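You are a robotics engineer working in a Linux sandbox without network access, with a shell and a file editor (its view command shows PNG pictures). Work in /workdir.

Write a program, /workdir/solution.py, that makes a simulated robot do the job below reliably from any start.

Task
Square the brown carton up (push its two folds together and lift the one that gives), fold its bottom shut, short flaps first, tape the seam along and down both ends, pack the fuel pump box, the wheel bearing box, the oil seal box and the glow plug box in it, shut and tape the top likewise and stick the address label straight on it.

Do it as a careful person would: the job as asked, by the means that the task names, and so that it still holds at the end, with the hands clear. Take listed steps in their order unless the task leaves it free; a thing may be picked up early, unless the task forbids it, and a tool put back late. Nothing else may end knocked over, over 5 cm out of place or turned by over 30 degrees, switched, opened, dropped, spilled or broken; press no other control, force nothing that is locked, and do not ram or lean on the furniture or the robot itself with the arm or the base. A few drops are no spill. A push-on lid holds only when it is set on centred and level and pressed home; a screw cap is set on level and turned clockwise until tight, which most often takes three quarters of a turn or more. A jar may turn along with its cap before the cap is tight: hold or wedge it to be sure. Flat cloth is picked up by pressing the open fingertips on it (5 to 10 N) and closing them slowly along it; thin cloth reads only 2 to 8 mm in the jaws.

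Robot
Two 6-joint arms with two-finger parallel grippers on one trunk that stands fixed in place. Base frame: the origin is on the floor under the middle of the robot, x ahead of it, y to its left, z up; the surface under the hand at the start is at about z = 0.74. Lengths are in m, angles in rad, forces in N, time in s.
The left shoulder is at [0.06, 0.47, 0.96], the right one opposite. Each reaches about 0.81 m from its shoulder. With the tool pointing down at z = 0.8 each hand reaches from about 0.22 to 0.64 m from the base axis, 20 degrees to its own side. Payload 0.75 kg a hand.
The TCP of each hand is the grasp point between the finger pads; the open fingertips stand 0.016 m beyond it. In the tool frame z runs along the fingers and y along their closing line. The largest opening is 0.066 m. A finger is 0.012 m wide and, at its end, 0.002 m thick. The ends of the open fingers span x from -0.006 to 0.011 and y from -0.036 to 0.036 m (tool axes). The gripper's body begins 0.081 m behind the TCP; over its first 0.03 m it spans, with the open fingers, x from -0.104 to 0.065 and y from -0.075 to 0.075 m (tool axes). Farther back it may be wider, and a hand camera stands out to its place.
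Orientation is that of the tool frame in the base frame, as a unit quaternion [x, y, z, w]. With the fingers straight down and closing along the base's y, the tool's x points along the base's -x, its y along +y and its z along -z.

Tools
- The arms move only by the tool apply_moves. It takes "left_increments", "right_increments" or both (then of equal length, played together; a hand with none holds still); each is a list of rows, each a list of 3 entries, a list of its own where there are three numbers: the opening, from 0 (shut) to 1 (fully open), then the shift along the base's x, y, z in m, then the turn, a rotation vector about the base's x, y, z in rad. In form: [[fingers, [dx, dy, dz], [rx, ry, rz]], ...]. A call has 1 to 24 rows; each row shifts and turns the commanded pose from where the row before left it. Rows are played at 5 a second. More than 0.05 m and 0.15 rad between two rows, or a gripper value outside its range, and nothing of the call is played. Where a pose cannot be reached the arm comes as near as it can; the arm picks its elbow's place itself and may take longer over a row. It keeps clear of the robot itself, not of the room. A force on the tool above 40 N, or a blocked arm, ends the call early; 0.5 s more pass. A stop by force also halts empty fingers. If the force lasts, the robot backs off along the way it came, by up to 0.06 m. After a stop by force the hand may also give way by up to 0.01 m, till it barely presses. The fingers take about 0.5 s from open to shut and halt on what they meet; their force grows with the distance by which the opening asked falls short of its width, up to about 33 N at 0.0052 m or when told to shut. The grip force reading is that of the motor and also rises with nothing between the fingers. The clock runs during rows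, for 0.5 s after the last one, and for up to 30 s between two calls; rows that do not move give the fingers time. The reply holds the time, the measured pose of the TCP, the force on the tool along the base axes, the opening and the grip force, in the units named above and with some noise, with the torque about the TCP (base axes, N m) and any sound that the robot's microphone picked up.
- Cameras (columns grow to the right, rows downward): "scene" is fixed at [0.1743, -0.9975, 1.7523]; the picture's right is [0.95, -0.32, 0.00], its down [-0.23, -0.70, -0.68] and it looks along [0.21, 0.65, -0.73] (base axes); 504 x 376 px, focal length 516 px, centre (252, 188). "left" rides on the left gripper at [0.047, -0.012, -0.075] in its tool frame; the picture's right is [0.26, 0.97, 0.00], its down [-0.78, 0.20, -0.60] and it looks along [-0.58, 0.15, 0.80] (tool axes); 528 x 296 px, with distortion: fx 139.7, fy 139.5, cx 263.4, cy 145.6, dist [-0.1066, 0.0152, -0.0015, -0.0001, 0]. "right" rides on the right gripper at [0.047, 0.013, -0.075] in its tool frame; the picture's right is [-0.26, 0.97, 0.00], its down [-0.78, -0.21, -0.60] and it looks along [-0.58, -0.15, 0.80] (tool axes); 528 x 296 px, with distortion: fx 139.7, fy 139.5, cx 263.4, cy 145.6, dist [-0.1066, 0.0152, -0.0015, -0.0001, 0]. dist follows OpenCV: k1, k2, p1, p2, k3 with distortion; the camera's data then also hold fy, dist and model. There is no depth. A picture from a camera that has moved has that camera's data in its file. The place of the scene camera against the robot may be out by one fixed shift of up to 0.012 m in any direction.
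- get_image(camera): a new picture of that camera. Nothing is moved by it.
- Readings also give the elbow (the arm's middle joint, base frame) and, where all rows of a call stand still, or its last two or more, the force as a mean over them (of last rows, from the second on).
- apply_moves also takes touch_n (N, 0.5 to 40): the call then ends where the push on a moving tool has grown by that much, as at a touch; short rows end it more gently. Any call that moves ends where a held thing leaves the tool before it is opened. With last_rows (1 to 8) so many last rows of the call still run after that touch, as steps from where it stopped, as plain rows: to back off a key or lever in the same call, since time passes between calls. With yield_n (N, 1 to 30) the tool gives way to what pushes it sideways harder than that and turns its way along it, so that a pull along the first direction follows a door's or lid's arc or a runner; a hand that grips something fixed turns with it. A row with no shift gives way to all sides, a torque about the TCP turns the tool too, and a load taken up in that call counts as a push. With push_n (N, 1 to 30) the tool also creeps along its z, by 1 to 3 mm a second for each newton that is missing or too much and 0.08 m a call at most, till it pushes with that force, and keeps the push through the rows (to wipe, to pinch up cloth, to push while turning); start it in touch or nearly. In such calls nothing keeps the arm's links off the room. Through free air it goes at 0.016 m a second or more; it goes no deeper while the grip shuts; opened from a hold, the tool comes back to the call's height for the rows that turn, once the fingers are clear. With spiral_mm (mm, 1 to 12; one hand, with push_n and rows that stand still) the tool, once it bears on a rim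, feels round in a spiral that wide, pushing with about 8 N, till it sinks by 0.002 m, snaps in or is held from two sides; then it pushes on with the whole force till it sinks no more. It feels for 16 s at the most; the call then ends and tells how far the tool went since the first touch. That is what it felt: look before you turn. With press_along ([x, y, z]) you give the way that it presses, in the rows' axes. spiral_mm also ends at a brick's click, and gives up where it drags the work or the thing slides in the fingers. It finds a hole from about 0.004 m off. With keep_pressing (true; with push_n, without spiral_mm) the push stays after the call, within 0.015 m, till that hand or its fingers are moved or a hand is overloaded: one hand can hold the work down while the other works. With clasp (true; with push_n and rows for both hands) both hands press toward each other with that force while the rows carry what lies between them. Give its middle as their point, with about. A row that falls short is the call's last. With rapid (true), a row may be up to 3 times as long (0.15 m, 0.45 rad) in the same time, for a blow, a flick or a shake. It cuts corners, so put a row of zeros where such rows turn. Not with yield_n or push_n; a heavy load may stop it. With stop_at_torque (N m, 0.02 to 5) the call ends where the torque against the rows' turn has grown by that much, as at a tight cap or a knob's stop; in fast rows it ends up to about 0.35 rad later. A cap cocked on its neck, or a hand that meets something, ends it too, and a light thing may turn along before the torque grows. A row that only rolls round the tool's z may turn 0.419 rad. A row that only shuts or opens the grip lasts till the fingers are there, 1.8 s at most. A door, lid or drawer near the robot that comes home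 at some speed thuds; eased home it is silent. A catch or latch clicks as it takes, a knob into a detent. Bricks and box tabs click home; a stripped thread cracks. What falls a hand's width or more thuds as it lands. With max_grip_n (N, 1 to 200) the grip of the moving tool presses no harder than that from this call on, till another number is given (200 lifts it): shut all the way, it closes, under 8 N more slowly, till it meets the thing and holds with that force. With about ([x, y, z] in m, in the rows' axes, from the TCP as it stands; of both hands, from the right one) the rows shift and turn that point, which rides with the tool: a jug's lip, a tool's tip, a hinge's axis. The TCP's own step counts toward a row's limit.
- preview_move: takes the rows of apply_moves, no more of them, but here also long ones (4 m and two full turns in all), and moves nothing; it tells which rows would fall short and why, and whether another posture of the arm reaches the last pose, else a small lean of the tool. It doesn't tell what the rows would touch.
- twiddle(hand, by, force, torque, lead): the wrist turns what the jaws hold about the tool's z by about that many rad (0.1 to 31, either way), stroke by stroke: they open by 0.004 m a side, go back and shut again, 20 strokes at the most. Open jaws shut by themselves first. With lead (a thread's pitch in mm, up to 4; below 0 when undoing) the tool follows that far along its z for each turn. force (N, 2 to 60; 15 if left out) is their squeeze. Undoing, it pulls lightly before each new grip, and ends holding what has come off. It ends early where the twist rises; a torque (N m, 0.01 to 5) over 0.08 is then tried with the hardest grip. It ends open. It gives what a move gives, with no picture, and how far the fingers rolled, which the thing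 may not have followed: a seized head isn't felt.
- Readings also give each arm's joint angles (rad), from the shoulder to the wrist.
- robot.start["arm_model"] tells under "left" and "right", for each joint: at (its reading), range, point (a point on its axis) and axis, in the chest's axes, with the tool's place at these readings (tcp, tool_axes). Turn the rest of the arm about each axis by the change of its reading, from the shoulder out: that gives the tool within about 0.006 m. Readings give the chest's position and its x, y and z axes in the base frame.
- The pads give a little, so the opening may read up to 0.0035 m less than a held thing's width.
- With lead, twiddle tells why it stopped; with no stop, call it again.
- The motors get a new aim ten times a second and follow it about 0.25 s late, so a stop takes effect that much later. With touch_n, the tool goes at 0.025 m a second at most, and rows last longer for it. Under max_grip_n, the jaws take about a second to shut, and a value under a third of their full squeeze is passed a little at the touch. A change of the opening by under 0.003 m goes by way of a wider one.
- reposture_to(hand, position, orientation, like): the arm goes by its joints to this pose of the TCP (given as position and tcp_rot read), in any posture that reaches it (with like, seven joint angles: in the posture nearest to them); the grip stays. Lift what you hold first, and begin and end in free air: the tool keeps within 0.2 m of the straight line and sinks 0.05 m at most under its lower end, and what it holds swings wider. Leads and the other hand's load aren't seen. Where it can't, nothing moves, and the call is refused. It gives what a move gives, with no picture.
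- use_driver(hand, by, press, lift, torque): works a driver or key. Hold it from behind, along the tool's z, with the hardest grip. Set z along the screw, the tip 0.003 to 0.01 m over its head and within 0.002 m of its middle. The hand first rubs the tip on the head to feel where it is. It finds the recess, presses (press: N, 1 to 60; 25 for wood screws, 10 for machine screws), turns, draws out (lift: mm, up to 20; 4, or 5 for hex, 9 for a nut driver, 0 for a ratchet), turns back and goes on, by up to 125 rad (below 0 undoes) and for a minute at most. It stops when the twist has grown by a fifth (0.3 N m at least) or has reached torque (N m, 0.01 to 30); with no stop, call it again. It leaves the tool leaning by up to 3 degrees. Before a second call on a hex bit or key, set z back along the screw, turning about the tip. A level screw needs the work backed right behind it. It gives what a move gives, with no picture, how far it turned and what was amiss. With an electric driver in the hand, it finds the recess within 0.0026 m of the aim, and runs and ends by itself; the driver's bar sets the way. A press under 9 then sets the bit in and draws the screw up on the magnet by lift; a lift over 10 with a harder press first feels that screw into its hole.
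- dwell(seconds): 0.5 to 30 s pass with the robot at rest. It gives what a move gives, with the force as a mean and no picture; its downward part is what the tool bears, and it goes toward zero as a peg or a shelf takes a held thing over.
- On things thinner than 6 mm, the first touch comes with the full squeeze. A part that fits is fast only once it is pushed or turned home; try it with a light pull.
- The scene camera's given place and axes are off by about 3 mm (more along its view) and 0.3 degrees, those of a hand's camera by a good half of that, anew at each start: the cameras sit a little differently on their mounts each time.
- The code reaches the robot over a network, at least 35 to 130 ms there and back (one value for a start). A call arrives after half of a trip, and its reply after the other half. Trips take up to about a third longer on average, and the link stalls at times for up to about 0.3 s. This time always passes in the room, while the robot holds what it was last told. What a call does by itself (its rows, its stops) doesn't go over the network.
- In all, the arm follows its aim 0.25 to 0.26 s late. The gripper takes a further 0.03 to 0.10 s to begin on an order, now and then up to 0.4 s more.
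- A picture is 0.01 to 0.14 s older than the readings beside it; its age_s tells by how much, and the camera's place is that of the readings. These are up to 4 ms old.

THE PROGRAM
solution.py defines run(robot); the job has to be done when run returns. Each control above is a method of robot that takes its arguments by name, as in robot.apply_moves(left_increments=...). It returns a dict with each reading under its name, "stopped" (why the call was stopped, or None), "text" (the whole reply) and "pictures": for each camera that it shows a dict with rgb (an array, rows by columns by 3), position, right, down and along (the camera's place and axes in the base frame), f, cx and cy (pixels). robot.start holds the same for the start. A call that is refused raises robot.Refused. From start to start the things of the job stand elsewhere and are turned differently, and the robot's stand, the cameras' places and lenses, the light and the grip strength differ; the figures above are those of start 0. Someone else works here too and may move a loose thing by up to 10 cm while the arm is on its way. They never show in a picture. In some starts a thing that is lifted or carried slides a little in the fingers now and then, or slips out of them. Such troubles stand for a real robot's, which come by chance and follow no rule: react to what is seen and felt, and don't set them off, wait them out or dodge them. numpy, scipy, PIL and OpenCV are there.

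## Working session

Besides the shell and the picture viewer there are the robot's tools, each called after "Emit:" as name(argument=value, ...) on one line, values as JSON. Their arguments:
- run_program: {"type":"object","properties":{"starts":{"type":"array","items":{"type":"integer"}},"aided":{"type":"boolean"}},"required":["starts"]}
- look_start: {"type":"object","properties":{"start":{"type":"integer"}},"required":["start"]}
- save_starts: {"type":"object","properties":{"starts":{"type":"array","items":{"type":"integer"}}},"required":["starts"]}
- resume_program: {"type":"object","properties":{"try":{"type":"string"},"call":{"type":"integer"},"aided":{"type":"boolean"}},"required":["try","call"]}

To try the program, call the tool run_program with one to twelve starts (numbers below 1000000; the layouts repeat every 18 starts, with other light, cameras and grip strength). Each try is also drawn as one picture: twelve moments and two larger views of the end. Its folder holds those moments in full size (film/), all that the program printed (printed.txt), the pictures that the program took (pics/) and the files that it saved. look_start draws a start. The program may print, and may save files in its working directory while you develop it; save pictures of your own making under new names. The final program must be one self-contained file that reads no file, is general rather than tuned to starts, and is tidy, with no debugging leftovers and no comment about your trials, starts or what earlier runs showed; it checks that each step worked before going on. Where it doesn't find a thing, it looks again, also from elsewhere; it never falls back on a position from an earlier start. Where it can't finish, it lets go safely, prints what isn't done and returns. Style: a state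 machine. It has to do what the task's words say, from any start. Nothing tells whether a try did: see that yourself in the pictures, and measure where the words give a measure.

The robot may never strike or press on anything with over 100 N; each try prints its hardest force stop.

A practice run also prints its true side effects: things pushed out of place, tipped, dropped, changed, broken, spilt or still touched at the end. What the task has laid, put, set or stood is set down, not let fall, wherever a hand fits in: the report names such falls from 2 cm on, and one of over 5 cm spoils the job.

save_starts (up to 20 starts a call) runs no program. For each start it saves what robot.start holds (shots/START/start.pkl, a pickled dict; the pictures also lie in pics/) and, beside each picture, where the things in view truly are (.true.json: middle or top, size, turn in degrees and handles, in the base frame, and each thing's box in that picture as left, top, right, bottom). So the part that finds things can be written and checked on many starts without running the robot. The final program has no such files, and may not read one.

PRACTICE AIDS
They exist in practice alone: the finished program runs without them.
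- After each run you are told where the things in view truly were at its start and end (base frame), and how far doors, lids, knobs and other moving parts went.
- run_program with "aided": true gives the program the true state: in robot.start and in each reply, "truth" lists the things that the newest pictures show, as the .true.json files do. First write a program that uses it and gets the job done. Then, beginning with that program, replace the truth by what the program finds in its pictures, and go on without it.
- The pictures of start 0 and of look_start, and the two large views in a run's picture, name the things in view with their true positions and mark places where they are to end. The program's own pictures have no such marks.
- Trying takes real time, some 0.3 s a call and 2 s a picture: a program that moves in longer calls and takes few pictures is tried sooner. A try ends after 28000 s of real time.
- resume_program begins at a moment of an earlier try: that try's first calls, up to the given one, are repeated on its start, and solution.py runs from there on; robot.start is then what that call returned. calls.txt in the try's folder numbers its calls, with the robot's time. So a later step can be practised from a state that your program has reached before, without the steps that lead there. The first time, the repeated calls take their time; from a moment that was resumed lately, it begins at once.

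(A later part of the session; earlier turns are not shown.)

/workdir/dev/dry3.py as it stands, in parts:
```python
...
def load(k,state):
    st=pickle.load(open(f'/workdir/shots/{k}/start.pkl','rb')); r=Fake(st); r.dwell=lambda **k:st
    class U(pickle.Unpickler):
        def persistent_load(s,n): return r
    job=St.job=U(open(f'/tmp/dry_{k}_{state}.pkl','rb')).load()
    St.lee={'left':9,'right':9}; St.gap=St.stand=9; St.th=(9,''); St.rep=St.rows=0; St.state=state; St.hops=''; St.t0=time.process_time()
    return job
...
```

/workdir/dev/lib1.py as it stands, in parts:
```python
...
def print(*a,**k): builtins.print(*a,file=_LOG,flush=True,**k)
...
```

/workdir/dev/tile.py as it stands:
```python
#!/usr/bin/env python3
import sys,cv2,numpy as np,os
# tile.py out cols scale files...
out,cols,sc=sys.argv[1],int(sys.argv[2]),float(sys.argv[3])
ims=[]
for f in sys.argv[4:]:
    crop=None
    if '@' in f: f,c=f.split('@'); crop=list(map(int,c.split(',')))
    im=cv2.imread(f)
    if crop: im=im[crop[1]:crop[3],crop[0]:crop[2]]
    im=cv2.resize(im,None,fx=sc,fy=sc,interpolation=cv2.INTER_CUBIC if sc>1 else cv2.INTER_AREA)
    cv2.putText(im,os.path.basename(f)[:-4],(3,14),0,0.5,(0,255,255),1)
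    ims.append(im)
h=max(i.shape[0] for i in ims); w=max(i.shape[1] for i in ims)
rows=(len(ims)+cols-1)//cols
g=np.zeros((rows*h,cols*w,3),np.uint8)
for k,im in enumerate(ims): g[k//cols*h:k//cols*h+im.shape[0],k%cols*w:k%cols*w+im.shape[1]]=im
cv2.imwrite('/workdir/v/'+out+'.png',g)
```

```bash
cd /workdir; ls runs/098_start16 | head -50; grep -n "===\|TROUBLE" runs/098_start16/log.txt | tail -30; grep -h straddle runs/098_*/log.txt | head -60; cat dev/ana.py; cat dev/mk2.sh; cat dev/final.sh; cat dev/x3.py
```

```text
calls.pkl
calls.txt
f0084.pkl
f0100.pkl
f0107.pkl
f0111.pkl
f0119.pkl
f0130.pkl
f0142.pkl
f0168.pkl
f0204.pkl
f0323.pkl
f0359.pkl
f0368.pkl
f0388.pkl
f0449.pkl
f0462.pkl
f0546.pkl
f0574.pkl
f0589.pkl
f0658.pkl
f0673.pkl
f0730.pkl
f0744.pkl
f0756.pkl
f0771.pkl
f0792.pkl
f0821.pkl
f0950.pkl
f1012.pkl
f1074.pkl
f1136.pkl
f1198.pkl
f1260.pkl
f1322.pkl
f1384.pkl
f1446.pkl
film
film.png
gun225_0.png
gun225_1.png
gun225_2.png
gun231_0.png
gun231_1.png
gun231_2.png
gun840_0.png
gun840_1.png
gun840_2.png
gun846_0.png
gun846_1.png
147:=== pack at call 702 t=957 cpu=67
156:=== pack at call 744 t=1008 cpu=70
157:=== fold_short at call 744 t=1008 cpu=70
162:=== fold_long at call 771 t=1048 cpu=72
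165:=== shut at call 792 t=1078 cpu=72
169:=== take_gun at call 821 t=1119 cpu=73
173:=== tape at call 840 t=1141 cpu=75
186:=== put_gun_back at call 914 t=1225 cpu=77
189:TROUBLE put_gun_back a move was cut short (stopped in row 2 (right hand): the held thing left the tool; the commanded pose is now the measured one)
193:=== recover at call 920 t=1236 cpu=77
203:TROUBLE recover the tape gun is not in sight
207:=== recover at call 983 t=1320 cpu=84
217:TROUBLE recover the tape gun is not in sight
221:=== recover at call 1045 t=1396 cpu=91
231:TROUBLE recover the tape gun is not in sight
235:=== recover at call 1107 t=1472 cpu=98
245:TROUBLE recover the tape gun is not in sight
249:=== recover at call 1169 t=1548 cpu=103
259:TROUBLE recover the tape gun is not in sight
263:=== recover at call 1231 t=1622 cpu=109
273:TROUBLE recover the tape gun is not in sight
277:=== recover at call 1293 t=1698 cpu=116
287:TROUBLE recover the tape gun is not in sight
291:=== recover at call 1355 t=1775 cpu=124
301:TROUBLE recover the tape gun is not in sight
305:=== recover at call 1417 t=1852 cpu=130
315:TROUBLE recover the tape gun is not in sight
319:=== recover at call 1479 t=1927 cpu=137
320:=== give_up at call 1479 t=1927 cpu=137
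321:=== done at call 1493 t=1947 cpu=137
   straddle the fuel pump box 0 -0.1
   straddle the fuel pump box 0 1.7
   straddle the wheel bearing box 0 3.3
   straddle the wheel bearing box 0 -3.2
   straddle the oil seal box 0 -0.3
   straddle the oil seal box 0 -0.4
   straddle the glow plug box 0 0.2
   straddle the glow plug box 0 -2.0
   straddle the fuel pump box 0 -1.7
   straddle the fuel pump box 0 -1.5
   straddle the wheel bearing box 0 2.1
   straddle the wheel bearing box 0 -1.4
   straddle the wheel bearing box 0 0.9
   straddle the oil seal box 0 4.4
   straddle the oil seal box 0 3.4
   straddle the glow plug box 0 0.2
   straddle the glow plug box 0 1.6
   straddle the fuel pump box 0 -2.6
   straddle the fuel pump box 0 -4.0
   straddle the fuel pump box 0 -2.0
   straddle the wheel bearing box 0 1.5
   straddle the wheel bearing box 0 1.3
   straddle the oil seal box 0 3.1
   straddle the oil seal box 0 2.6
   straddle the glow plug box 0 -1.6
   straddle the glow plug box 0 -0.6
   straddle the fuel pump box 0 2.9
   straddle the fuel pump box 0 -0.6
   straddle the fuel pump box 0 0.8
   straddle the wheel bearing box 0 3.9
   straddle the wheel bearing box 0 0.4
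   straddle the oil seal box 0 4.0
   straddle the oil seal box 0 4.3
   straddle the glow plug box 0 -0.9
   straddle the glow plug box 0 -0.4
   straddle the fuel pump box 0 0.9
   straddle the fuel pump box 0 1.7
   straddle the fuel pump box 0 -1.6
   straddle the wheel bearing box 0 1.2
   straddle the oil seal box 0 -1.3
   straddle the oil seal box 0 3.3
   straddle the glow plug box 0 2.1
   straddle the glow plug box 0 -3.0
   straddle the fuel pump box 0 4.1
   straddle the fuel pump box 0 4.1
   straddle the fuel pump box 0 3.9
   straddle the wheel bearing box 0 -4.2
   straddle the oil seal box 0 1.1
   straddle the oil seal box 0 0.4
   straddle the glow plug box 0 2.4
   straddle the glow plug box 0 6.0
   straddle the fuel pump box 0 0.1
   straddle the fuel pump box 0 1.5
   straddle the fuel pump box 0 1.6
   straddle the wheel bearing box 0 0.1
   straddle the wheel bearing box 0 -0.2
   straddle the oil seal box 0 1.2
   straddle the oil seal box 0 1.2
   straddle the glow plug box 0 3.1
   straddle the glow plug box 0 1.5
import sys
import glob,pickle,os
src=''.join(open(f).read() for f in sorted(glob.glob('/workdir/src/[0-9]*.py')))
h=open('/workdir/dev/harness.py').read().replace("_LOG=open('log.txt','w')","_LOG=sys.stdout")
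exec(src+h)
class U(_U):
    def persistent_load(s,n): return None if n=='SPY' else globals()[n]
def loadjob(run,n):
    j=U(open(f'/workdir/runs/{run}/job_{n}.pkl','rb')).load()[0]; j.rig.__dict__.setdefault('gains',{c:np.ones(3) for c in j.rig.mounts}); return j
def lastjob(run,n): return loadjob(run,max(k for k in (int(os.path.basename(f)[4:-4]) for f in glob.glob(f'/workdir/runs/{run}/job_*.pkl')) if k<=n))
def shot_of(job,run,n):
    c,pic,tr,rd=pickle.load(open(f'/workdir/runs/{run}/p{n:04d}.pkl','rb')); rd=dict(rd); rd['text']=''; job.rig.read(rd); return job.rig.shot(c,pic)
def draw(shot,things,name,sc=2,others=()):
    ev=Evidence(things,[shot],[],5,others); im=cv2.resize(shot.rgb[...,::-1],None,fx=sc,fy=sc,interpolation=cv2.INTER_CUBIC)
    for u,s in zip(ev.pixels,ev.support() if len(ev.edge) else []): cv2.circle(im,tuple(np.round((u+0.5)*sc-0.5).astype(int)),1,(0,255,0) if s>0.5 else (255,0,255),-1)
    cv2.imwrite(name,im)
def truecarton(run,n):
    f=pickle.load(open(f'/workdir/runs/{run}/f{n:04d}.pkl','rb'))
    t=Carton(np.eye(4),0); t.x[6:]=f[3][1]; t.hanging=False; t.put(f[3][0]); return t
#!/bin/bash
# mk2.sh exp.py [try call]
cd /workdir; cat src/[0-9]*.py dev/harness.py dev/$1 > solution.py; python3 -m py_compile solution.py
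if [ -n "$2" ]; then echo "$2 $3" > dev/resume.txt; else rm -f dev/resume.txt; fi
#!/bin/bash
# builds the self-contained program
cd /workdir; cat src/[0-9]*.py | grep -v '#DEV$' > solution.py; python3 -m py_compile solution.py; rm -f dev/resume.txt
grep -nE '\b(log|show|truth|gunlog|labellog|terr|mm|sketch|SPY)\(' solution.py; wc -l solution.py; awk 'length>120{print FILENAME": "FNR": "length}' solution.py
def run(robot): steps(robot)
```

```bash
cd /workdir; sed -n 330,392p src/40_things.py; cat dev/harness.py
```

```text
def bench_edge(shots):
    """The x of the bench's near edge."""
    x, y = np.meshgrid(np.arange(0.12, 0.4, 0.003), np.linspace(-0.5, 0.15, 60))
    grid = np.dstack([x, y, np.full_like(x, BENCH)])
    values, seen = np.array([shot.look_at(shot.colour("brown"), grid) for shot in shots], float).swapaxes(0, 1)
    return x[0, np.argmax(np.cumsum(((0.45 - values) * seen).sum((0, 1))))]


def sightings(thing, shots, others, centre, radius, cell=0.004):
    """For each turn of a thing, the place where its colours suit best, the best first."""
    steps = np.arange(-radius - 0.25, radius + 0.25, cell)
    x, y = np.meshgrid(centre[0] + steps[(centre[0] + steps > 0.05) & (centre[0] + steps < 1.0)], centre[1] + steps)
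    unseen = screened(shots, np.dstack([x, y, np.full_like(x, thing.floor + thing.probes[0][1])]), others)
    views = [top_view(shots, colour, np.dstack([x, y, np.full_like(x, thing.floor + height)]), unseen)
             for colour, height, _, _ in thing.probes]
    allowed = (np.hypot(x - centre[0], y - centre[1]) < radius) & (x > 0.2) & (x < 0.92)
    for frame, size in (block for other in others if other.floor == thing.floor for block in other.blocks()):
        local = apply(inv(frame), np.dstack([x, y, x]))
        allowed &= (np.abs(local[..., :2]) > size[:2] / 2 + min(thing.parts[0][1][:2]) * 0.4).any(2)
    found = []
    for turn in np.arange(0, thing.symmetry, 6.0):
        match = 0
        for view, (_, _, points, weight) in zip(views, thing.probes):
            cells = np.rint(points @ yawed(turn)[:2, :2].T / cell).astype(int)
            half = np.abs(cells).max()
            kernel = np.zeros((2 * half + 1,) * 2, np.float32)
            np.add.at(kernel, (cells[:, 1] + half, cells[:, 0] + half), weight / len(cells))
            match = match + cv2.filter2D(view, -1, kernel, borderType=cv2.BORDER_REPLICATE)
        best = np.argmax(np.where(allowed, match, -9))
        found.append((float(match.flat[best]), vec(x.flat[best], y.flat[best], turn)))
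    return sorted(found, key=lambda sighting: -sighting[0])


def locate(thing, shots, others=(), centre=(0.5, -0.15), radius=0.62):
    """Finds a thing by its colours and lays it on its edges. Tells whether it was found."""
    before, small, starts, trials = thing.x.copy(), isinstance(thing, Box), [], []
    for match, x in sightings(thing, shots, others, centre, radius):
        apart = all(abs(wrap(x[2] - other[2], thing.symmetry)) > (20 if small else 100) for other, _ in starts)
        if match > 0.25 and apart and len(starts) < 5:
            starts.append((x, 1.0))
    for x, doubt in starts + ([(before, 0.4)] if thing.found else []):
        thing.x = x.copy()
        thing.believe(vec(0.01, 0.01, 8 if small else 4) * doubt)
        quality = fit([thing], shots, [thing], (16, 8) if small else (10,), others).quality()
        trials.append((quality * thing.likeness(shots, others) ** 0.25, thing.x.copy()))
    thing.quality, x = max(trials, key=first, default=(0, before))
    thing.x = x if thing.quality > 0.33 else before
    return thing.quality > 0.33


def locate_fallen(box, shots, others, floors):
    """Finds a box on whichever face, and on whichever of the floors, it has come to lie."""
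    trials = []
    for size, box.floor in product(box.ways_to_lie(), floors):
        box.lay(size)
        locate(box, shots, others)
        trials.append((box.quality, size, box.floor, box.x.copy()))
        log('   fallen',box.name,size,box.floor,'%.2f'%box.quality,mm(box.x[:2]),box.x[2]) #DEV
    box.quality, size, box.floor, box.x = max(trials, key=first)
    box.lay(size)
    return box.quality > 0.33

# ======== DEV HARNESS ========
import pickle, os, builtins, time, traceback, json, sys
_LOG=open('log.txt','w')
def log(*a): builtins.print(*a,file=_LOG,flush=True)
def fm(v,d=0): return '('+','.join(f'{x:.{d}f}' for x in v)+')'
def mm(v): return fm(np.asarray(v)*1000)
class Spy:
    def __init__(s,robot,n=0):
        s.r=robot; s.n=n; s.start=robot.start; s.Refused=robot.Refused; s.last=robot.start; s.truth={}; s.rig=None; s.calls=[]; s.verbose=False; s.deep=0; s.tc=None; s.seen={}
        s.note(robot.start)
    def note(s,r):
        s.fresh={t['name']:t for t in r.get('truth',[]) or []}; s.truth.update(s.fresh)
    def __getattr__(s,name):
        if name not in('apply_moves','get_image','reposture_to','dwell','preview_move'): raise AttributeError(name)
        f=getattr(s.r,name)
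        def call(**k):
            try: r=f(**k)
            except s.Refused as e: log('   REFUSED',name,str(e)[:200]); raise
            s.n+=1
            if name=='get_image':
                s.note(r); c=k['camera']
                pickle.dump((c,r['pictures'][c],r.get('truth'),{a:v for a,v in s.last.items() if a not in('pictures','truth')}),open(f'p{s.n:04d}.pkl','wb'))
            else:
                s.last=r
                for l in r['text'].split('\n'):
                    if not re.match(r"(time_s|left_|right_|chest |(left|right) joints allow|heard: (rip, )*rip$)",l): log(f'      NOTE #{s.n}',l[:220])
                if s.rig:
                    for a in s.rig.arms:
                        if name=='reposture_to' and k['hand']==a.side or a.side+'_increments' in k:
                            s.calls.append((s.n,name,a.side,a.command,a.trend.copy(),a.trim.copy(),a.aim_q-a.offsets.x,dict(a.loads),np.delete(r[a.side+'_joint angles'],2),r[a.side+'_contact_force'],r[a.side+'_torque'],r['time_s']))
            return r
        return call
def show(tag,*arms):
    for a in arms:
        sh,sw=difference(a.aim,a.frame); log(f'{tag} #{SPY.n} {a.side[0]} {mm(place(a.frame))} e{mm(sh)} r{fm(deg(sw))} F{fm(a.force)} w{a.width*1000:.1f} lee{leeway(a.q):.2f}')
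class _P(pickle.Pickler):
    def persistent_id(s,o):
        if isinstance(o,Spy): return 'SPY'
        if isinstance(o,type) and globals().get(o.__name__) is o: return o.__name__
class _U(pickle.Unpickler):
    def persistent_load(s,n): return globals()[n]
WALLS=('front','right','back','left')
def terr(t):
    n={'tape gun':'red tape gun'}.get(t.name,t.name); d=SPY.truth.get(n)
    if isinstance(t,FlatCarton):
        if 'brown carton back wall' not in SPY.truth or 'brown carton left wall' not in SPY.truth: return '?'
        a,b=[np.array(SPY.truth[f'brown carton {n} wall']['centre']) for n in('left','back')]; u=unit((b-a)*FLAT); x=vec(*(a+u*0.11)[:2],azimuth(u))
    elif d is None: return '?'
    else: x=vec(*d['centre'][:2],d['yaw'])
    return '(%.0f,%.0f,%.0f)'%(*(t.x-x)[:2]*1000,wrap((t.x-x)[2],t.symmetry))
def true_carton(things,guess=None):
    """true carton in its own numbering: UPPER = bottom flaps"""
    from scipy.optimize import least_squares
    c=Carton(np.eye(4),SPY.__dict__.get('th',2.0)); c.hanging=False; c.x[7:]=SPY.__dict__.get('fl',0); parts=[]
    for n,t in things.items():
        w=n.split()
        if n=='brown carton' and 'centre' in t: parts.append((0,None,t))
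        elif n.startswith('brown carton') and 'now' in t:
            k=WALLS.index(w[2])
            if w[3]=='wall': parts.append((k,None,t)); c.x[6]=180-t['now'] if k==2 else t['now']
            else: e=int(w[3]=='top'); parts.append((k,e,t)); c.flaps[e,k]=t['now']
    SPY.th,SPY.fl=c.x[6],c.x[7:].copy()
    if len(parts)<3: return None
    def res(x):
        c.put(pose(x[:3],spin(x[3:]))); m=c.walls()[0]
        return np.concatenate([(m[k] if e is None else c.flap_point(k,FLAP/2,end=e))-t['centre'] for k,e,t in parts])
    best=min((least_squares(res,np.r_[parts[0][2]['centre'],r]) for r in (vec(1.2,-1.2,-1.2),vec(0,0,2.5),vec(1.5,2.6,0))),key=lambda r:r.cost); res(best.x); c.n=len(parts)
    return c
def cstr(c):
    f=c.frame(); return f"o{mm(place(f))} az{azimuth(f[:3,0]):.0f} w{fm(f[:3,2],2)} th{c.x[6]:.0f} U{fm(c.flaps[0])} L{fm(c.flaps[1])}"
def truth(tag='',*cams):
    d={}
    for c in cams or ('scene',): SPY.get_image(camera=c); d.update(SPY.fresh)
    c=true_carton(d); log(f'   TRUTH {tag} #{SPY.n}',c and cstr(c)); return c
def mark(job,state):
    with open(f'job_{SPY.n}.pkl','wb') as f: _P(f).dump((job,state,SPY.truth))
    log(f"=== {state} at call {SPY.n} t={SPY.last['time_s']:.0f} cpu={time.process_time()-T0:.0f}")
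    pickle.dump(SPY.calls,open('calls.pkl','wb'))
def begin(robot):
    global SPY,T0
    T0=time.process_time(); SPY=Spy(robot)
    if os.path.exists('/workdir/dev/resume.txt'):
        t,n=open('/workdir/dev/resume.txt').read().split(); SPY.n=int(n)
        job,state,SPY.truth=_U(open(f'/workdir/runs/{t}/job_{n}.pkl','rb')).load()
    else:
        pickle.dump(robot.start,open('start.pkl','wb')); job,state=Job(SPY),'survey'
    SPY.rig=job.rig; job.rig.read(robot.start)
    for k,v in Job(SPY).__dict__.items(): job.__dict__.setdefault(k,v)
    job.__dict__.setdefault('left_end',0.2); [a.__dict__.setdefault('short',False) for a in job.rig.arms]; job.rig.__dict__.setdefault('gains',{c:np.ones(3) for c in job.rig.mounts})
    return job,state
def report(job):
    log('  ',' '.join(f"{t.name[:4]} {getattr(t,'quality',0):.2f}{terr(t)}" for t in job.things)); log('  ',*[fm(deg(a.offsets.x),1) for a in job.rig.arms])

def cerr(job):
    """tracker against truth"""
    c=job.carton; t=true_carton(SPY.seen)
    if t is None: return 'no truth'
    if getattr(job,'upright',False):
        t.put(t.frame()@pose(axes=spin(X*np.pi))); t.x[6]=180-t.x[6]; t.x[7:]=t.flaps[::-1][:,[2,1,0,3]].ravel().copy()
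    if t.frame()[:3,0]@c.frame()[:3,0]<0: t.put(t.frame()@pose(axes=spin(Z*np.pi))); t.x[7:]=t.flaps[:,[2,3,0,1]].ravel().copy()
    sh,sw=difference(t.frame(),c.frame()); SPY.tc=t
    return f"{cstr(t)} | q{getattr(c,'quality',0):.2f} e{mm(sh)} r{fm(deg(sw))} th{c.x[6]-t.x[6]:+.0f} U{fm(c.flaps[0]-t.flaps[0])}"
def instrument():
    look,follow,again=Job.look,Job.follow,Job.find_again
    def look2(s,*cams):
        out=[]
        for c in cams: out+=look(s,c); SPY.seen.update(SPY.fresh)
        SPY.shots=out; return out
    def follow2(s,*a,**k):
        c=s.carton; prior=(c.frame(),c.x[6:].copy()); r=follow(s,*a,**k); log(f'  follow #{SPY.n}',cerr(s))
        t=getattr(SPY,'tc',None); SPY.seen={}
        with open(f'f{SPY.n:04d}.pkl','wb') as f: _P(f).dump((prior,a,k,t and (t.frame(),t.x[6:].copy()),[(x.rgb,) for x in []],[(a.offsets.x,) for a in s.rig.arms],{n:m.x for n,m in s.rig.mounts.items()}))
        return r
    def again2(s,t,*a,**k):
        d=again(s,t,*a,**k); SPY.seen={}; log(f'  again #{SPY.n} {t.name} moved {d*1000:.0f} q{t.quality:.2f} at{mm(t.x[:2])}{t.x[2]:.0f} err{terr(t)}'); return d
    Job.look,Job.follow,Job.find_again=look2,follow2,again2
    def wrapm(name):
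        f=getattr(Arm,name)
        def g(s,*a,**k):
            top=not getattr(SPY,'deep',0); SPY.deep=getattr(SPY,'deep',0)+1
            try: r=f(s,*a,**k)
            finally: SPY.deep-=1
            if top and SPY.verbose: show(f'    {name}:{sys._getframe(1).f_lineno-Job.__init__.__code__.co_firstlineno}',s)
            return r
        setattr(Arm,name,g)
    for n in ('move','shift','fingers','settle','feel','touch','press','travel','let_up','release'): wrapm(n)
def steps(robot,stop=(),verbose=(),skip=None,go_on=True,limit=200):
    job,state=begin(robot); instrument(); state=skip or state
    try:
        n=0
        while state!='done' and state not in stop and (n:=n+1)<limit:
            SPY.verbose=state in verbose; nx=job.advance(state)
            if nx=='recover' and not go_on: mark(job,nx); break
            if state=='survey': SPY.seen={}; report(job); log('   edge',job.edge)
            state=nx; mark(job,state)
    except Trouble as e:
        log('TROUBLE',state,e); show('',*job.rig.arms); truth('trouble','scene','left','right')
    if job.rig.sounds: log('sounds',set(job.rig.sounds))
    return job

def gunerr(job):
    t=SPY.seen.get('red tape gun'); g=job.held_gun; f=g.frame()
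    if not t: return 'gun not seen'
    c=np.array(t['centre']); h=np.array(t['handles'][0]); ec=c-apply(f,(0,0,0.029)); eh=h-apply(f,Gun.HANDLE-X*0.007)
    r=apply(f,Gun.ROLLER)+ec+(ec-eh)*1.5; tc=true_carton(SPY.seen) if len(SPY.seen)>3 else None
    cf=(tc or job.carton).frame() if not getattr(job,'upright',False) else job.carton.frame(); l=apply(inv(cf),r)-Z*0.0523
    return f"x{mm(g.x[:3])}{fm(g.x[3:])} truth-est centre{mm(axes(job.carton.frame()).T@ec)} handle{mm(axes(job.carton.frame()).T@eh)} tilt{t.get('tilt')} roller in carton{mm(l)} "+(f'o{mm(place(tc.frame()))}' if tc else '')
def gunlog(job,tag):
    job.look('left','scene'); log('   GUN',tag,f'#{SPY.n}',gunerr(job).split('roller in')[-1],'T%.2f'%(job.right.torque@job.carton.frame()[:3,1]),'w%.1f'%(job.right.width*1000),job.rig.sounds.count('rip'),set(job.rig.sounds)); SPY.seen={}
_fg=Job.follow_gun
def _fg2(s,*a,**k):
    r=_fg(s,*a,**k); log(f'  follow_gun #{SPY.n}',gunerr(s)); SPY.seen={}
    for i,x in enumerate(SPY.shots): sketch(x,[s.held_gun],f'gun{SPY.n}_{i}.png',s.standing())
    return r
Job.follow_gun=_fg2
def sketch(shot,things,name,others=(),sc=2):
    ev=Evidence(things,[shot],[],5,others); im=cv2.resize(shot.rgb[...,::-1],None,fx=sc,fy=sc,interpolation=cv2.INTER_CUBIC)
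    for u,s in zip(ev.pixels,ev.support() if len(ev.edge) else []): cv2.circle(im,tuple(np.round((u+0.5)*sc-0.5).astype(int)),1,(0,255,0) if s>0.5 else (255,0,255),-1)
    cv2.imwrite(name,im)
def labellog(job,tag):
    SPY.seen={}; job.look('right','scene'); t=SPY.seen.get('address label'); a=job.left
    log('   LABEL',tag,f'#{SPY.n}',t and f"in tool{mm(apply(inv(a.frame),t['centre']))} in carton{mm(apply(inv(job.carton.frame()),t['centre']))} yaw{t['yaw']} tilt{t.get('tilt')} size{mm(t['size'])}",'w%.1f'%(a.width*1000),'F'+fm(a.force)); SPY.seen={}
def inject(plan):
    """plan: list of (state, side, rows): opens that hand after so many rows with cargo in free air in that state"""
    plan=list(plan); adv=Job.advance; call=Rig.call; st={'state':None,'rows':0}
    def advance(s,state):
        st['state'],st['rows'],st['job']=state,0,s; return adv(s,state)
    def call2(s,arms,control,**k):
        if plan and plan[0][0]==st['state']:
            _,side,n=plan[0]; a=getattr(s,side); key=side+'_increments'
            if key in k and len(a.cargo) and 'press' not in a.loads:
                if st['rows']+len(k[key])>=n:
                    m=max(n-st['rows'],1); plan.pop(0)
                    k={x:v[:m]+[[0.8 if x==key else v[0][0],[0,0,0],[0,0,0]]]*4+[[v[0][0],[0,0,0],[0,0,0]]]*4 for x,v in k.items()}
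                    r=control(**k); s.read(r)
                    for b in arms: b.rest()
                    log('   INJECTED',st['state'],n,mm(place(a.frame)),fm(a.frame[:3,2],2)); d={}
                    for c in ('scene','left','right'): SPY.get_image(camera=c); d.update(SPY.fresh)
                    for t in d.values():
                        if 'gun' in t['name'] or 'label' in t['name'] or t['name'].endswith(' box'): log('      ',t['name'],t['centre'],t['yaw'],'tilt',t.get('tilt'))
                    raise Trouble('injected slip')
                st['rows']+=len(k[key])
        return call(s,arms,control,**k)
    Job.advance,Rig.call=advance,call2
```

```bash
cd /workdir; sed -n 183,210p runs/098_start16/log.txt; ls runs/098_start16/p09*.pkl | head -20; grep -h straddle runs/098_*/log.txt | awk '{print $NF, $(NF-1)}' | sort -n | tail -8
```

```text
   GUN down #903  carton(113,-7,-77) o(398,-198,792) T-0.70 w22.6 23 {'rip', 'snap'}
   GUN cut #906  carton(126,-6,-65) o(398,-198,792) T-0.76 w22.8 23 {'rip', 'snap'}
      NOTE #909 heard: snap
=== put_gun_back at call 914 t=1225 cpu=77
      NOTE #916 heard: thud
      NOTE #917 stopped in row 2 (right hand): the held thing left the tool; the commanded pose is now the measured one
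TROUBLE put_gun_back a move was cut short (stopped in row 2 (right hand): the held thing left the tool; the commanded pose is now the measured one)
 #917 l (327,451,1030) e(-3,1,-0) r(-0,0,0) F(-0,-0,0) w0.0 lee0.90
 #917 r (475,-517,866) e(0,0,0) r(0,0,0) F(1,0,-0) w0.0 lee0.28
   TRUTH trouble #920 o(398,-198,792) az-29 w(0.00,0.00,-1.00) th88 U(90,90,90,90) L(90,90,90,90)
=== recover at call 920 t=1236 cpu=77
  follow #950 no truth
  follow #950 no truth
   carton [87.4167439  88.98807832 89.42221179 87.28442003] 0.47 o(391,-195,792) az150 w(0.00,0.00,1.00) th93 U(78,87,79,82) L(90,90,90,90)
  follow #950 no truth
  follow #950 no truth
   carton [50. 80. 50. 80.] 0.46 o(391,-195,792) az151 w(0.00,0.00,1.00) th93 U(58,87,64,81) L(90,90,90,90)
  follow #950 no truth
  follow #950 no truth
   carton [50. 80. 50. 80.] 0.46 o(391,-195,792) az151 w(0.00,0.00,1.00) th93 U(58,87,64,80) L(90,90,90,90)
TROUBLE recover the tape gun is not in sight
 #980 l (331,449,1030) e(1,-1,0) r(0,-0,0) F(1,2,1) w16.0 lee0.92
 #980 r (362,-270,1030) e(2,-0,0) r(-0,-0,0) F(2,2,2) w16.0 lee0.93
   TRUTH trouble #983 o(398,-198,792) az-29 w(0.00,0.00,-1.00) th88 U(90,90,90,90) L(90,90,90,90)
=== recover at call 983 t=1320 cpu=84
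  follow #1012 no truth
  follow #1012 no truth
   carton [78.04880221 86.8490378  79.4610279  81.63735005] 0.46 o(391,-195,792) az150 w(0.00,0.00,1.00) th93 U(78,86,79,82) L(90,90,90,90)
runs/098_start16/p0900.pkl
runs/098_start16/p0902.pkl
runs/098_start16/p0903.pkl
runs/098_start16/p0905.pkl
runs/098_start16/p0906.pkl
runs/098_start16/p0918.pkl
runs/098_start16/p0919.pkl
runs/098_start16/p0920.pkl
runs/098_start16/p0937.pkl
runs/098_start16/p0939.pkl
runs/098_start16/p0941.pkl
runs/098_start16/p0944.pkl
runs/098_start16/p0946.pkl
runs/098_start16/p0948.pkl
runs/098_start16/p0950.pkl
runs/098_start16/p0952.pkl
runs/098_start16/p0954.pkl
runs/098_start16/p0956.pkl
runs/098_start16/p0959.pkl
runs/098_start16/p0961.pkl
3.9 0
3.9 0
4.0 0
4.1 0
4.1 0
4.3 0
4.4 0
6.0 0
```

```bash
cd /workdir; cat > /tmp/a.py <<'E'
import pickle,glob,cv2,numpy as np
for n in (906,918,919,920,944,946,948,950):
    c,pic,tr,rd=pickle.load(open(f'runs/098_start16/p{n:04d}.pkl','rb'))
    print(n,c,[t for t in tr or [] if 'gun' in t['name']])
    cv2.imwrite(f'/tmp/g{n}.png',np.asarray(pic['rgb'])[...,::-1])
E
python3 /tmp/a.py; python3 dev/tile.py g 2 1.5 /tmp/g918.png /tmp/g920.png /tmp/g944.png /tmp/g946.png; cat runs/098_start16/printed.txt | head
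```

```text
906 scene [{'name': 'red tape gun', 'centre': [0.26, -0.118, 0.935], 'size': [0.307, 0.125, 0.058], 'yaw': -25.0, 'tilt': 92, 'foot_top_z': [0.769, 1.1], 'handles': [[0.206, -0.092, 1.009]]}]
918 scene [{'name': 'red tape gun', 'centre': [0.571, -0.596, 0.786], 'size': [0.307, 0.125, 0.058], 'yaw': 28.0, 'tilt': 90, 'foot_top_z': [0.706, 0.865], 'handles': [[0.49, -0.638, 0.758]]}]
919 left [{'name': 'red tape gun', 'centre': [0.571, -0.596, 0.786], 'size': [0.307, 0.125, 0.058], 'yaw': 28.0, 'tilt': 90, 'foot_top_z': [0.706, 0.865], 'handles': [[0.49, -0.638, 0.758]]}]
920 right [{'name': 'red tape gun', 'centre': [0.571, -0.596, 0.786], 'size': [0.307, 0.125, 0.058], 'yaw': 28.0, 'tilt': 90, 'foot_top_z': [0.706, 0.865], 'handles': [[0.49, -0.638, 0.758]]}]
944 right [{'name': 'red tape gun', 'centre': [0.571, -0.596, 0.786], 'size': [0.307, 0.125, 0.058], 'yaw': 28.0, 'tilt': 90, 'foot_top_z': [0.706, 0.865], 'handles': [[0.49, -0.638, 0.758]]}]
946 right [{'name': 'red tape gun', 'centre': [0.571, -0.596, 0.786], 'size': [0.307, 0.125, 0.058], 'yaw': 28.0, 'tilt': 90, 'foot_top_z': [0.706, 0.865], 'handles': [[0.49, -0.638, 0.758]]}]
948 right []
950 scene []
pack: a move was cut short (stopped in row 4 (right hand): the held thing left the tool; the commanded pose is now the measured one)
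put_gun_back: a move was cut short (stopped in row 2 (right hand): the held thing left the tool; the commanded pose is now the measured one)
recover: the tape gun is not in sight
recover: the tape gun is not in sight
recover: the tape gun is not in sight
recover: the tape gun is not in sight
recover: the tape gun is not in sight
recover: the tape gun is not in sight
recover: the tape gun is not in sight
recover: the tape gun is not in sight
```

View /workdir/v/g.png

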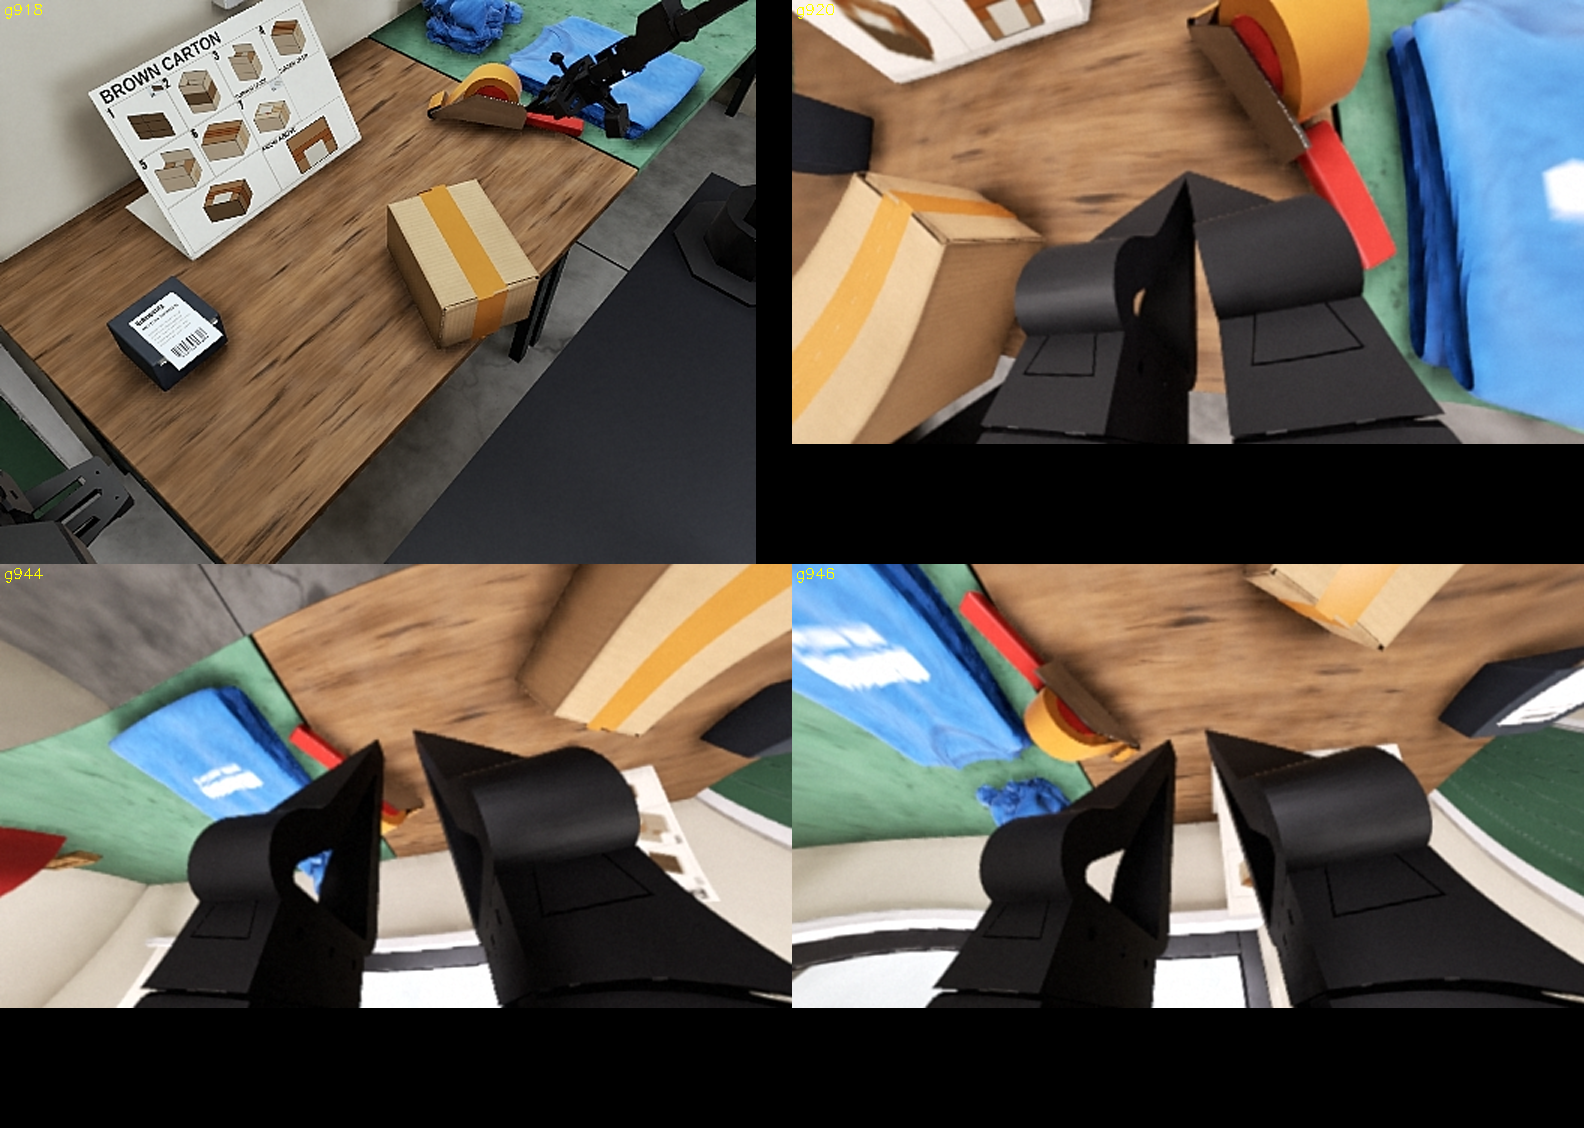

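```bash
cd /workdir; for d in runs/09[3-8]_*; do n=$(grep -c "left the tool" $d/printed.txt); if [ "$n" != 0 ]; then echo "$d: $(grep 'left the tool' $d/printed.txt | cut -d: -f1 | tr '\n' ' ')"; fi; done; echo; cat runs/09[48]_*/printed.txt | cut -c1-90 | sort | uniq -c; cat src/20_kinematics.py; cat src/65_pack.py
```

```text
runs/093_start15: pack recover 
runs/093_start16: pack pack 
runs/093_start2: pack 
runs/094_start21: pack 
runs/094_start27: take_gun pack pack 
runs/095_start27: put_gun_back 
runs/098_start16: pack put_gun_back 
runs/098_start21: pack 
runs/098_start27: pack 
runs/098_start6: take_gun 

      1 Not done: fold and tape its top, stick the label straight on it
      1 pack: a move was cut short (stopped in row 1 (left hand): the held thing left the tool; th
      1 pack: a move was cut short (stopped in row 1 (right hand): the force on the tool passed it
      1 pack: a move was cut short (stopped in row 11 (left hand): the held thing left the tool; t
      1 pack: a move was cut short (stopped in row 16 (right hand): the held thing left the tool; 
      2 pack: a move was cut short (stopped in row 4 (left hand): the held thing left the tool; th
      1 pack: a move was cut short (stopped in row 4 (right hand): the held thing left the tool; t
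      1 pack: the fuel pump box is not in the right hand
      1 put_gun_back: a move was cut short (stopped in row 2 (right hand): the held thing left the
      9 recover: the tape gun is not in sight
      1 take_gun: a move was cut short (stopped in row 10 (right hand): the held thing left the to
      1 take_gun: a move was cut short (stopped in row 8 (right hand): the held thing left the too
# ---------------------------------------------------------------- the arms' model

SIDES = {"left": -1.0, "right": 1.0}
SHOULDERS = {"left": vec(0.06, 0.47, 0.96), "right": vec(0.06, -0.47, 0.96)}
UPPER_ARM, CRANK, FOREARM, HAND = np.hypot(0.3, 0.06), np.arctan2(0.06, 0.3), 0.3, 0.2
LIMITS = np.array([[-3.054, -1.815, 0.035, -3.054, -1.832, -3.054],
                   [3.054, 1.221, 3.106, 3.054, 2.199, 3.054]])
OPENING, FINGERTIP = 0.066, 0.016
BULK = 30                                            # so many of an arm's balls come before its fingers


def chain(side, q):
    """The tool's frame, with a point on each joint's axis and that axis."""
    sign, frame, points, lines = SIDES[side], np.eye(3), [SHOULDERS[side]] * 2, []
    for joint, line in enumerate((Z * sign, Y, Y, Z * sign, Y, Z * sign)):
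        lines.append(frame @ line)
        frame = frame @ spin(line * q[joint])
        if joint == 1:
            points.append(points[0] + frame @ vec(0.06, 0, 0.3))
        elif joint == 2:
            points += [points[2] + frame[:, 2] * FOREARM] * 3
    return pose(points[3] + frame[:, 2] * HAND, frame), np.array(points), np.array(lines)


def forward(side, q):
    return chain(side, q)[0]


def postures(side, tool):
    """The joint angles that give a tool frame, limits aside: none, or one for each wrist."""
    sign, wrist = SIDES[side], place(tool) - tool[:3, 2] * HAND - SHOULDERS[side]
    cosine = (wrist @ wrist - UPPER_ARM ** 2 - FOREARM ** 2) / (2 * UPPER_ARM * FOREARM)
    if abs(cosine) > 1:
        return []
    swing, bend = np.arctan2(wrist[1], wrist[0]), np.arccos(cosine)
    lean = (np.arctan2(norm(wrist[:2]), wrist[2])
            - np.arctan2(FOREARM * np.sin(bend), UPPER_ARM + FOREARM * cosine))
    m = (spin(Z * swing) @ spin(Y * (lean + bend))).T @ axes(tool)
    return [vec(sign * swing, lean - CRANK, bend + CRANK, sign * np.arctan2(k * m[1, 2], k * m[0, 2]),
                k * np.arccos(np.clip(m[2, 2], -1, 1)), sign * np.arctan2(k * m[2, 1], -k * m[2, 0]))
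            for k in (1, -1)]


def posture_near(side, tool, q):
    found = [q + wrap(other - q, 2 * np.pi) for other in postures(side, tool)]
    return min(found, key=lambda other: np.abs(other - q).sum(), default=None)


def leeway(q):
    """How far a posture is from the joint limits and from a straight wrist or elbow."""
    return min((q - LIMITS[0]).min(), (LIMITS[1] - q).min(), abs(q[4]), q[2] - CRANK)


def leeway_along(side, q, frames):
    """The least leeway on straight moves through the frames; below 0 where they fail."""
    least, last = leeway(q), forward(side, q)
    for frame in frames:
        for step in between(last, frame, 0.03, 0.1):
            q = posture_near(side, step, q)
            if q is None or least < 0:
                return -1.0
            least = min(least, leeway(q))
        last = frame
    return least


def body(side, q, width):
    """Balls (x, y, z, radius) that cover the arm and its hand."""
    tool, points, _ = chain(side, q)
    balls = [(0, y, -0.096, 0.03) for y in np.linspace(-0.055, 0.055, 5)]
    balls += [(0.05, 0, -0.085, 0.025), (-0.045, 0, -0.12, 0.028), (-0.085, 0, -0.125, 0.033),
              (0, 0, -0.14, 0.038), (0, 0, -0.2, 0.045)]
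    balls += [(k * 0.014, j * (width / 2 + 0.022), -0.07, 0.016) for k in (1, -1) for j in (1, -1)]
    for z, radius in ((0.011, 0.005), (0.002, 0.007), (-0.01, 0.009), (-0.025, 0.012),
                      (-0.043, 0.016), (-0.065, 0.02)):
        balls += [(0, k * (width / 2 + radius * 0.8), z, radius) for k in (1, -1)]
    balls = np.array(balls)
    balls[:, :3] = apply(tool, balls[:, :3])
    links = np.vstack([np.linspace(points[1], points[2], 8), np.linspace(points[2], points[3], 8)])
    return np.vstack([np.column_stack([links, np.full(len(links), 0.04)]), balls])


    # -------- packing

    def berth(self, box):
        """The right hand's frame for a box in the carton: two stacks, one at either end."""
        frame, order = self.carton.frame(), self.boxes.index(box)
        for side in (1, -1) if order < 2 else (-1, 1):
            course = frame[:3, 0] * side
            spot = pose((place(frame) + course * (0.046 if order == 1 else 0.05)) * FLAT, yawed(azimuth(course)))
            under = apply(spot, level(patch(*box.size[:2]), 0))
            floor = max([BENCH + 2 * CARD] + [other.top() for other in self.packed
                                              if distance_to(other.blocks())(under + Z * other.top()).min() < 0.001])
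            if floor + box.size[2] < BRIM:
                return tip_at(place(spot) + Z * (floor + box.size[2] - BITE), leaning(azimuth(course), PACKING, 180))
        raise Trouble(f"no room for the {box.name} in the carton")

    def picks(self, box, frame, ease):
        """Merit, arm and grip for each way to lift a box from a place, the best first."""
        standing = box.size[2] > box.size[0]
        tilts, offsets = ((35, 45, 55), [0]) if standing else ((0, 15, 30, 40), (0, 0.016, -0.016))
        grips = box.grips(tilts, (0, 180), offsets)
        picks = [(ease[arm](frame @ grip) - 5 * norm(place(grip)[:2]), arm, grip) for arm in ease for grip in grips]
        return sorted((pick for pick in picks if pick[0] > 0.1), key=first, reverse=True)

    def spots(self, box, keep_clear=()):
        """Free places on the bench for a box, the nearest first."""
        room, rim = self.room(box), level(border(max(box.size[0], box.size[2]), box.size[1]), 0.015)
        for point in sorted(patch(0.4, 1.1, (0.46, -0.21), 35), key=lambda point: norm(point - box.x[:2])):
            on_bench = point[0] > self.edge + 0.055 and point[1] < self.left_end
            if on_bench and all(norm(point - other) > 0.18 for other in keep_clear):
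                spots = [pose((*point, BENCH), yawed(turn)) for turn in range(0, box.symmetry, 30)]
                yield from (spot for spot in spots if room(apply(spot, rim)).min() > 0.015)

    def next_hop(self, box, keep_clear=()):
        """The arm, its grip on a box and the box's next frame on the bench, or no frame if it can go right in.

        keep_clear: the box is only to get away from these points."""
        right, ease = self.right, {arm: arm.ease(box, OPENING) for arm in self.rig.arms}
        goals, turns = [box.grips([PACKING], [180]), box.grips((20, 30, 40), [0])], [np.eye(4)]
        merit, grip = max(((ease[right](box.frame() @ grip), grip) for grip in goals[0]), key=first)
        if box.size[2] > box.size[0]:
            goals, turns = [[]], [pose(Z * box.size[0] / 2, spin(Y * rad(angle))) @ pose(Z * -box.size[2] / 2)
                                  for angle in (90, -90)]
        elif keep_clear:
            goals = [[]]
        elif merit > 0.4:
            return right, grip, None
        picks = self.picks(box, box.frame(), ease)
        for onward in goals * bool(picks):
            best = (0.1, None)
            for spot in self.spots(box, keep_clear):
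                limit = max((ease[right](spot @ grip) for grip in onward), default=1) - 0.4
                for (merit, arm, grip), turn in product(picks, turns):
                    if min(merit, limit) > best[0]:
                        hop = min(merit, limit, ease[arm](spot @ turn @ grip)), (arm, grip, spot @ turn)
                        best = max(best, hop, key=first)
                if best[0] > 0.5:
                    break
            if best[1]:
                return best[1]

    def draw_near(self, box):
        """Drags a box that no hand can lift to where one can. Tells whether there was a way to."""
        start, room = box.frame(), self.room(box)
        ease = {arm: arm.ease(box, OPENING) for arm in self.rig.arms}
        if self.picks(box, start, ease):
            return False
        touches = []
        for arm in self.rig.arms:
            rating, toward = arm.ease(box, 0), azimuth(place(start) - SHOULDERS[arm.side]) - box.x[2]
            for turn, tilt, roll in product((0, 15, -15, 30, -30), (15, 30, 38, 45), (0, 90, -90)):
                grip = tip_at(Z * box.size[2], leaning(toward + turn, tilt, roll))
                touches.append((rating(start @ grip), rating, arm, grip))
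        touches = sorted(touches, key=first)[-12:]
        rim = apply(start, level(border(*box.size[:2]), 0.015))
        for way in (heading(toward) * length for length in np.arange(0.04, 0.2, 0.02) for toward in range(0, 360, 30)):
            goal = shifted(start, way)
            free = min(room(rim + way * share).min() for share in np.linspace(0.1, 1, 10)) > 0.008
            if free and goal[0, 3] > self.edge + 0.055 and any(pick[0] > 0.5 for pick in self.picks(box, goal, ease)):
                merit, arm, grip = max(((min(merit, rating(goal @ grip)), arm, grip)
                                        for merit, rating, arm, grip in touches), key=first)
                if merit > 0.3:
                    log('   drag',box.name,arm.side,mm(way),'tilt%.0f'%deg(np.arccos(-grip[2,2])),merit) #DEV
                    arm.fingers(0.0)
                    self.drag(arm, box, grip, goal)
                    return True
        return False

    def pick(self, arm, box, grip):
        """Lifts a box off the bench. Tells whether it was still where it had been seen."""
        arm.travel(raised(box.frame() @ grip, 0.07), box.frame() @ grip, wrist=1)
        if not self.still_there(box, arm.side):
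            return False
        arm.move(raised(box.frame() @ grip, 0.028))
        arm.settle()
        if not self.still_there(box, arm.side):
            return False
        arm.straddle(box.frame() @ grip, 0.023, f"the {box.name}")
        arm.fingers(0.0)
        self.in_hand.add(box)
        arm.take(apply(box.frame(), level(patch(*box.size[:2], count=3), box.size[2] / 2)), box.size[2] * 0.6)
        arm.shift(Z * 0.04, speed=0.06)
        self.check_hold(arm, box)
        return True

    def check_hold(self, arm, box):
        if not -0.005 < arm.width - box.size[1] < 0.003:
            raise Trouble(f"the {box.name} is not in the {arm.side} hand")

    def set_down(self, arm, box, grip, goal, floor=BENCH):
        arm.move(raised(goal, 0.008), speed=0.06)
        arm.settle(Z, 0.002)
        self.check_hold(arm, box)
        arm.feel(-Z, 0.016, force=3)
        frame = arm.frame @ inv(grip)
        if frame[2, 2] < 0.5:
            frame = pose(apply(frame, Z * box.size[2] / 2) * FLAT, yawed(azimuth(frame[:3, 1]) - 90))
            box.lay(box.size[::-1])
        box.put(frame)
        box.floor = floor
        arm.release(min((box.size[1] + 0.014) / OPENING, 1.0))
        self.in_hand.remove(box)

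    def pack(self):
        """Takes the next box a step on: into the carton, or to where the right hand can take it from."""
        waiting = [box for box in self.boxes if box not in self.packed]
        if not waiting:
            return "fold_short"
        for arm in self.rig.arms:
            arm.grip = 1.0
            self.park(arm)
        box, hop, busy = waiting[0], self.next_hop(waiting[0]), [waiting[0].x[:2], HANDOVER]
        if not hop and self.draw_near(box):
            return "pack"
        for gap, other in sorted(((norm(other.x[:2] - busy, axis=1).min(), other) for other in waiting[1:]), key=first):
            if not hop and gap < 0.16:
                box, hop = other, self.next_hop(other, busy)
        if not hop:
            raise Trouble(f"no way to bring the {waiting[0].name} to the carton")
        arm, grip, spot = hop
        log('   hop',box.name,arm.side,'tilt%.0f'%deg(np.arccos(-grip[2,2])),spot is not None and mm(place(spot))) #DEV
        if not self.pick(arm, box, grip):
            return "pack"
        if spot is None:
            self.stow(box, grip)
        else:
            arm.travel(raised(spot @ grip, 0.04), spot @ grip)
            self.set_down(arm, box, grip, spot @ grip)
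            arm.shift(Z * 0.07)
            self.find_again(box, arm.side)
        return "pack"

    def stow(self, box, grip):
        right = self.right
        right.travel(raised(self.berth(box), 0.19), self.berth(box))
        self.follow(self.look("right", "left", "scene"), corner=1, flaps=2)
        right.move(raised(self.berth(box), 0.1))
        right.settle()
        self.set_down(right, box, grip, self.berth(box), (self.berth(box) @ inv(grip))[2, 3])
        right.shift(Z * 0.03, speed=0.05)
        right.move(raised(self.berth(box), 0.16))
        shots = self.look("right")
        self.follow(shots + self.look("scene"), corner=1, flaps=2)
        if not locate(box, shots, [self.carton], box.x, 0.03):
            self.in_hand.add(box)
            raise Trouble(f"the {box.name} is not seen in its place in the carton")
        log('   packed',box.name,terr(box),'%.2f'%box.quality,mm(apply(inv(self.carton.frame()),place(box.frame())))) #DEV
        self.packed.append(box)

    def find_fallen(self, box, shots):
        """Finds a box that is not where it was meant to be: on the bench, or else in the carton."""
        if not locate_fallen(box, shots, self.standing(box), [BENCH] + [other.top() for other in self.packed]):
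            raise Trouble(f"the {box.name} is not in sight")
        inside = (np.abs(apply(inv(self.carton.frame()), place(box.frame()))[:2]) < (LENGTH / 2, WIDTH / 2)).all()
        if inside and box.top() < BRIM:
            self.packed.append(box)
        self.in_hand.remove(box)
```

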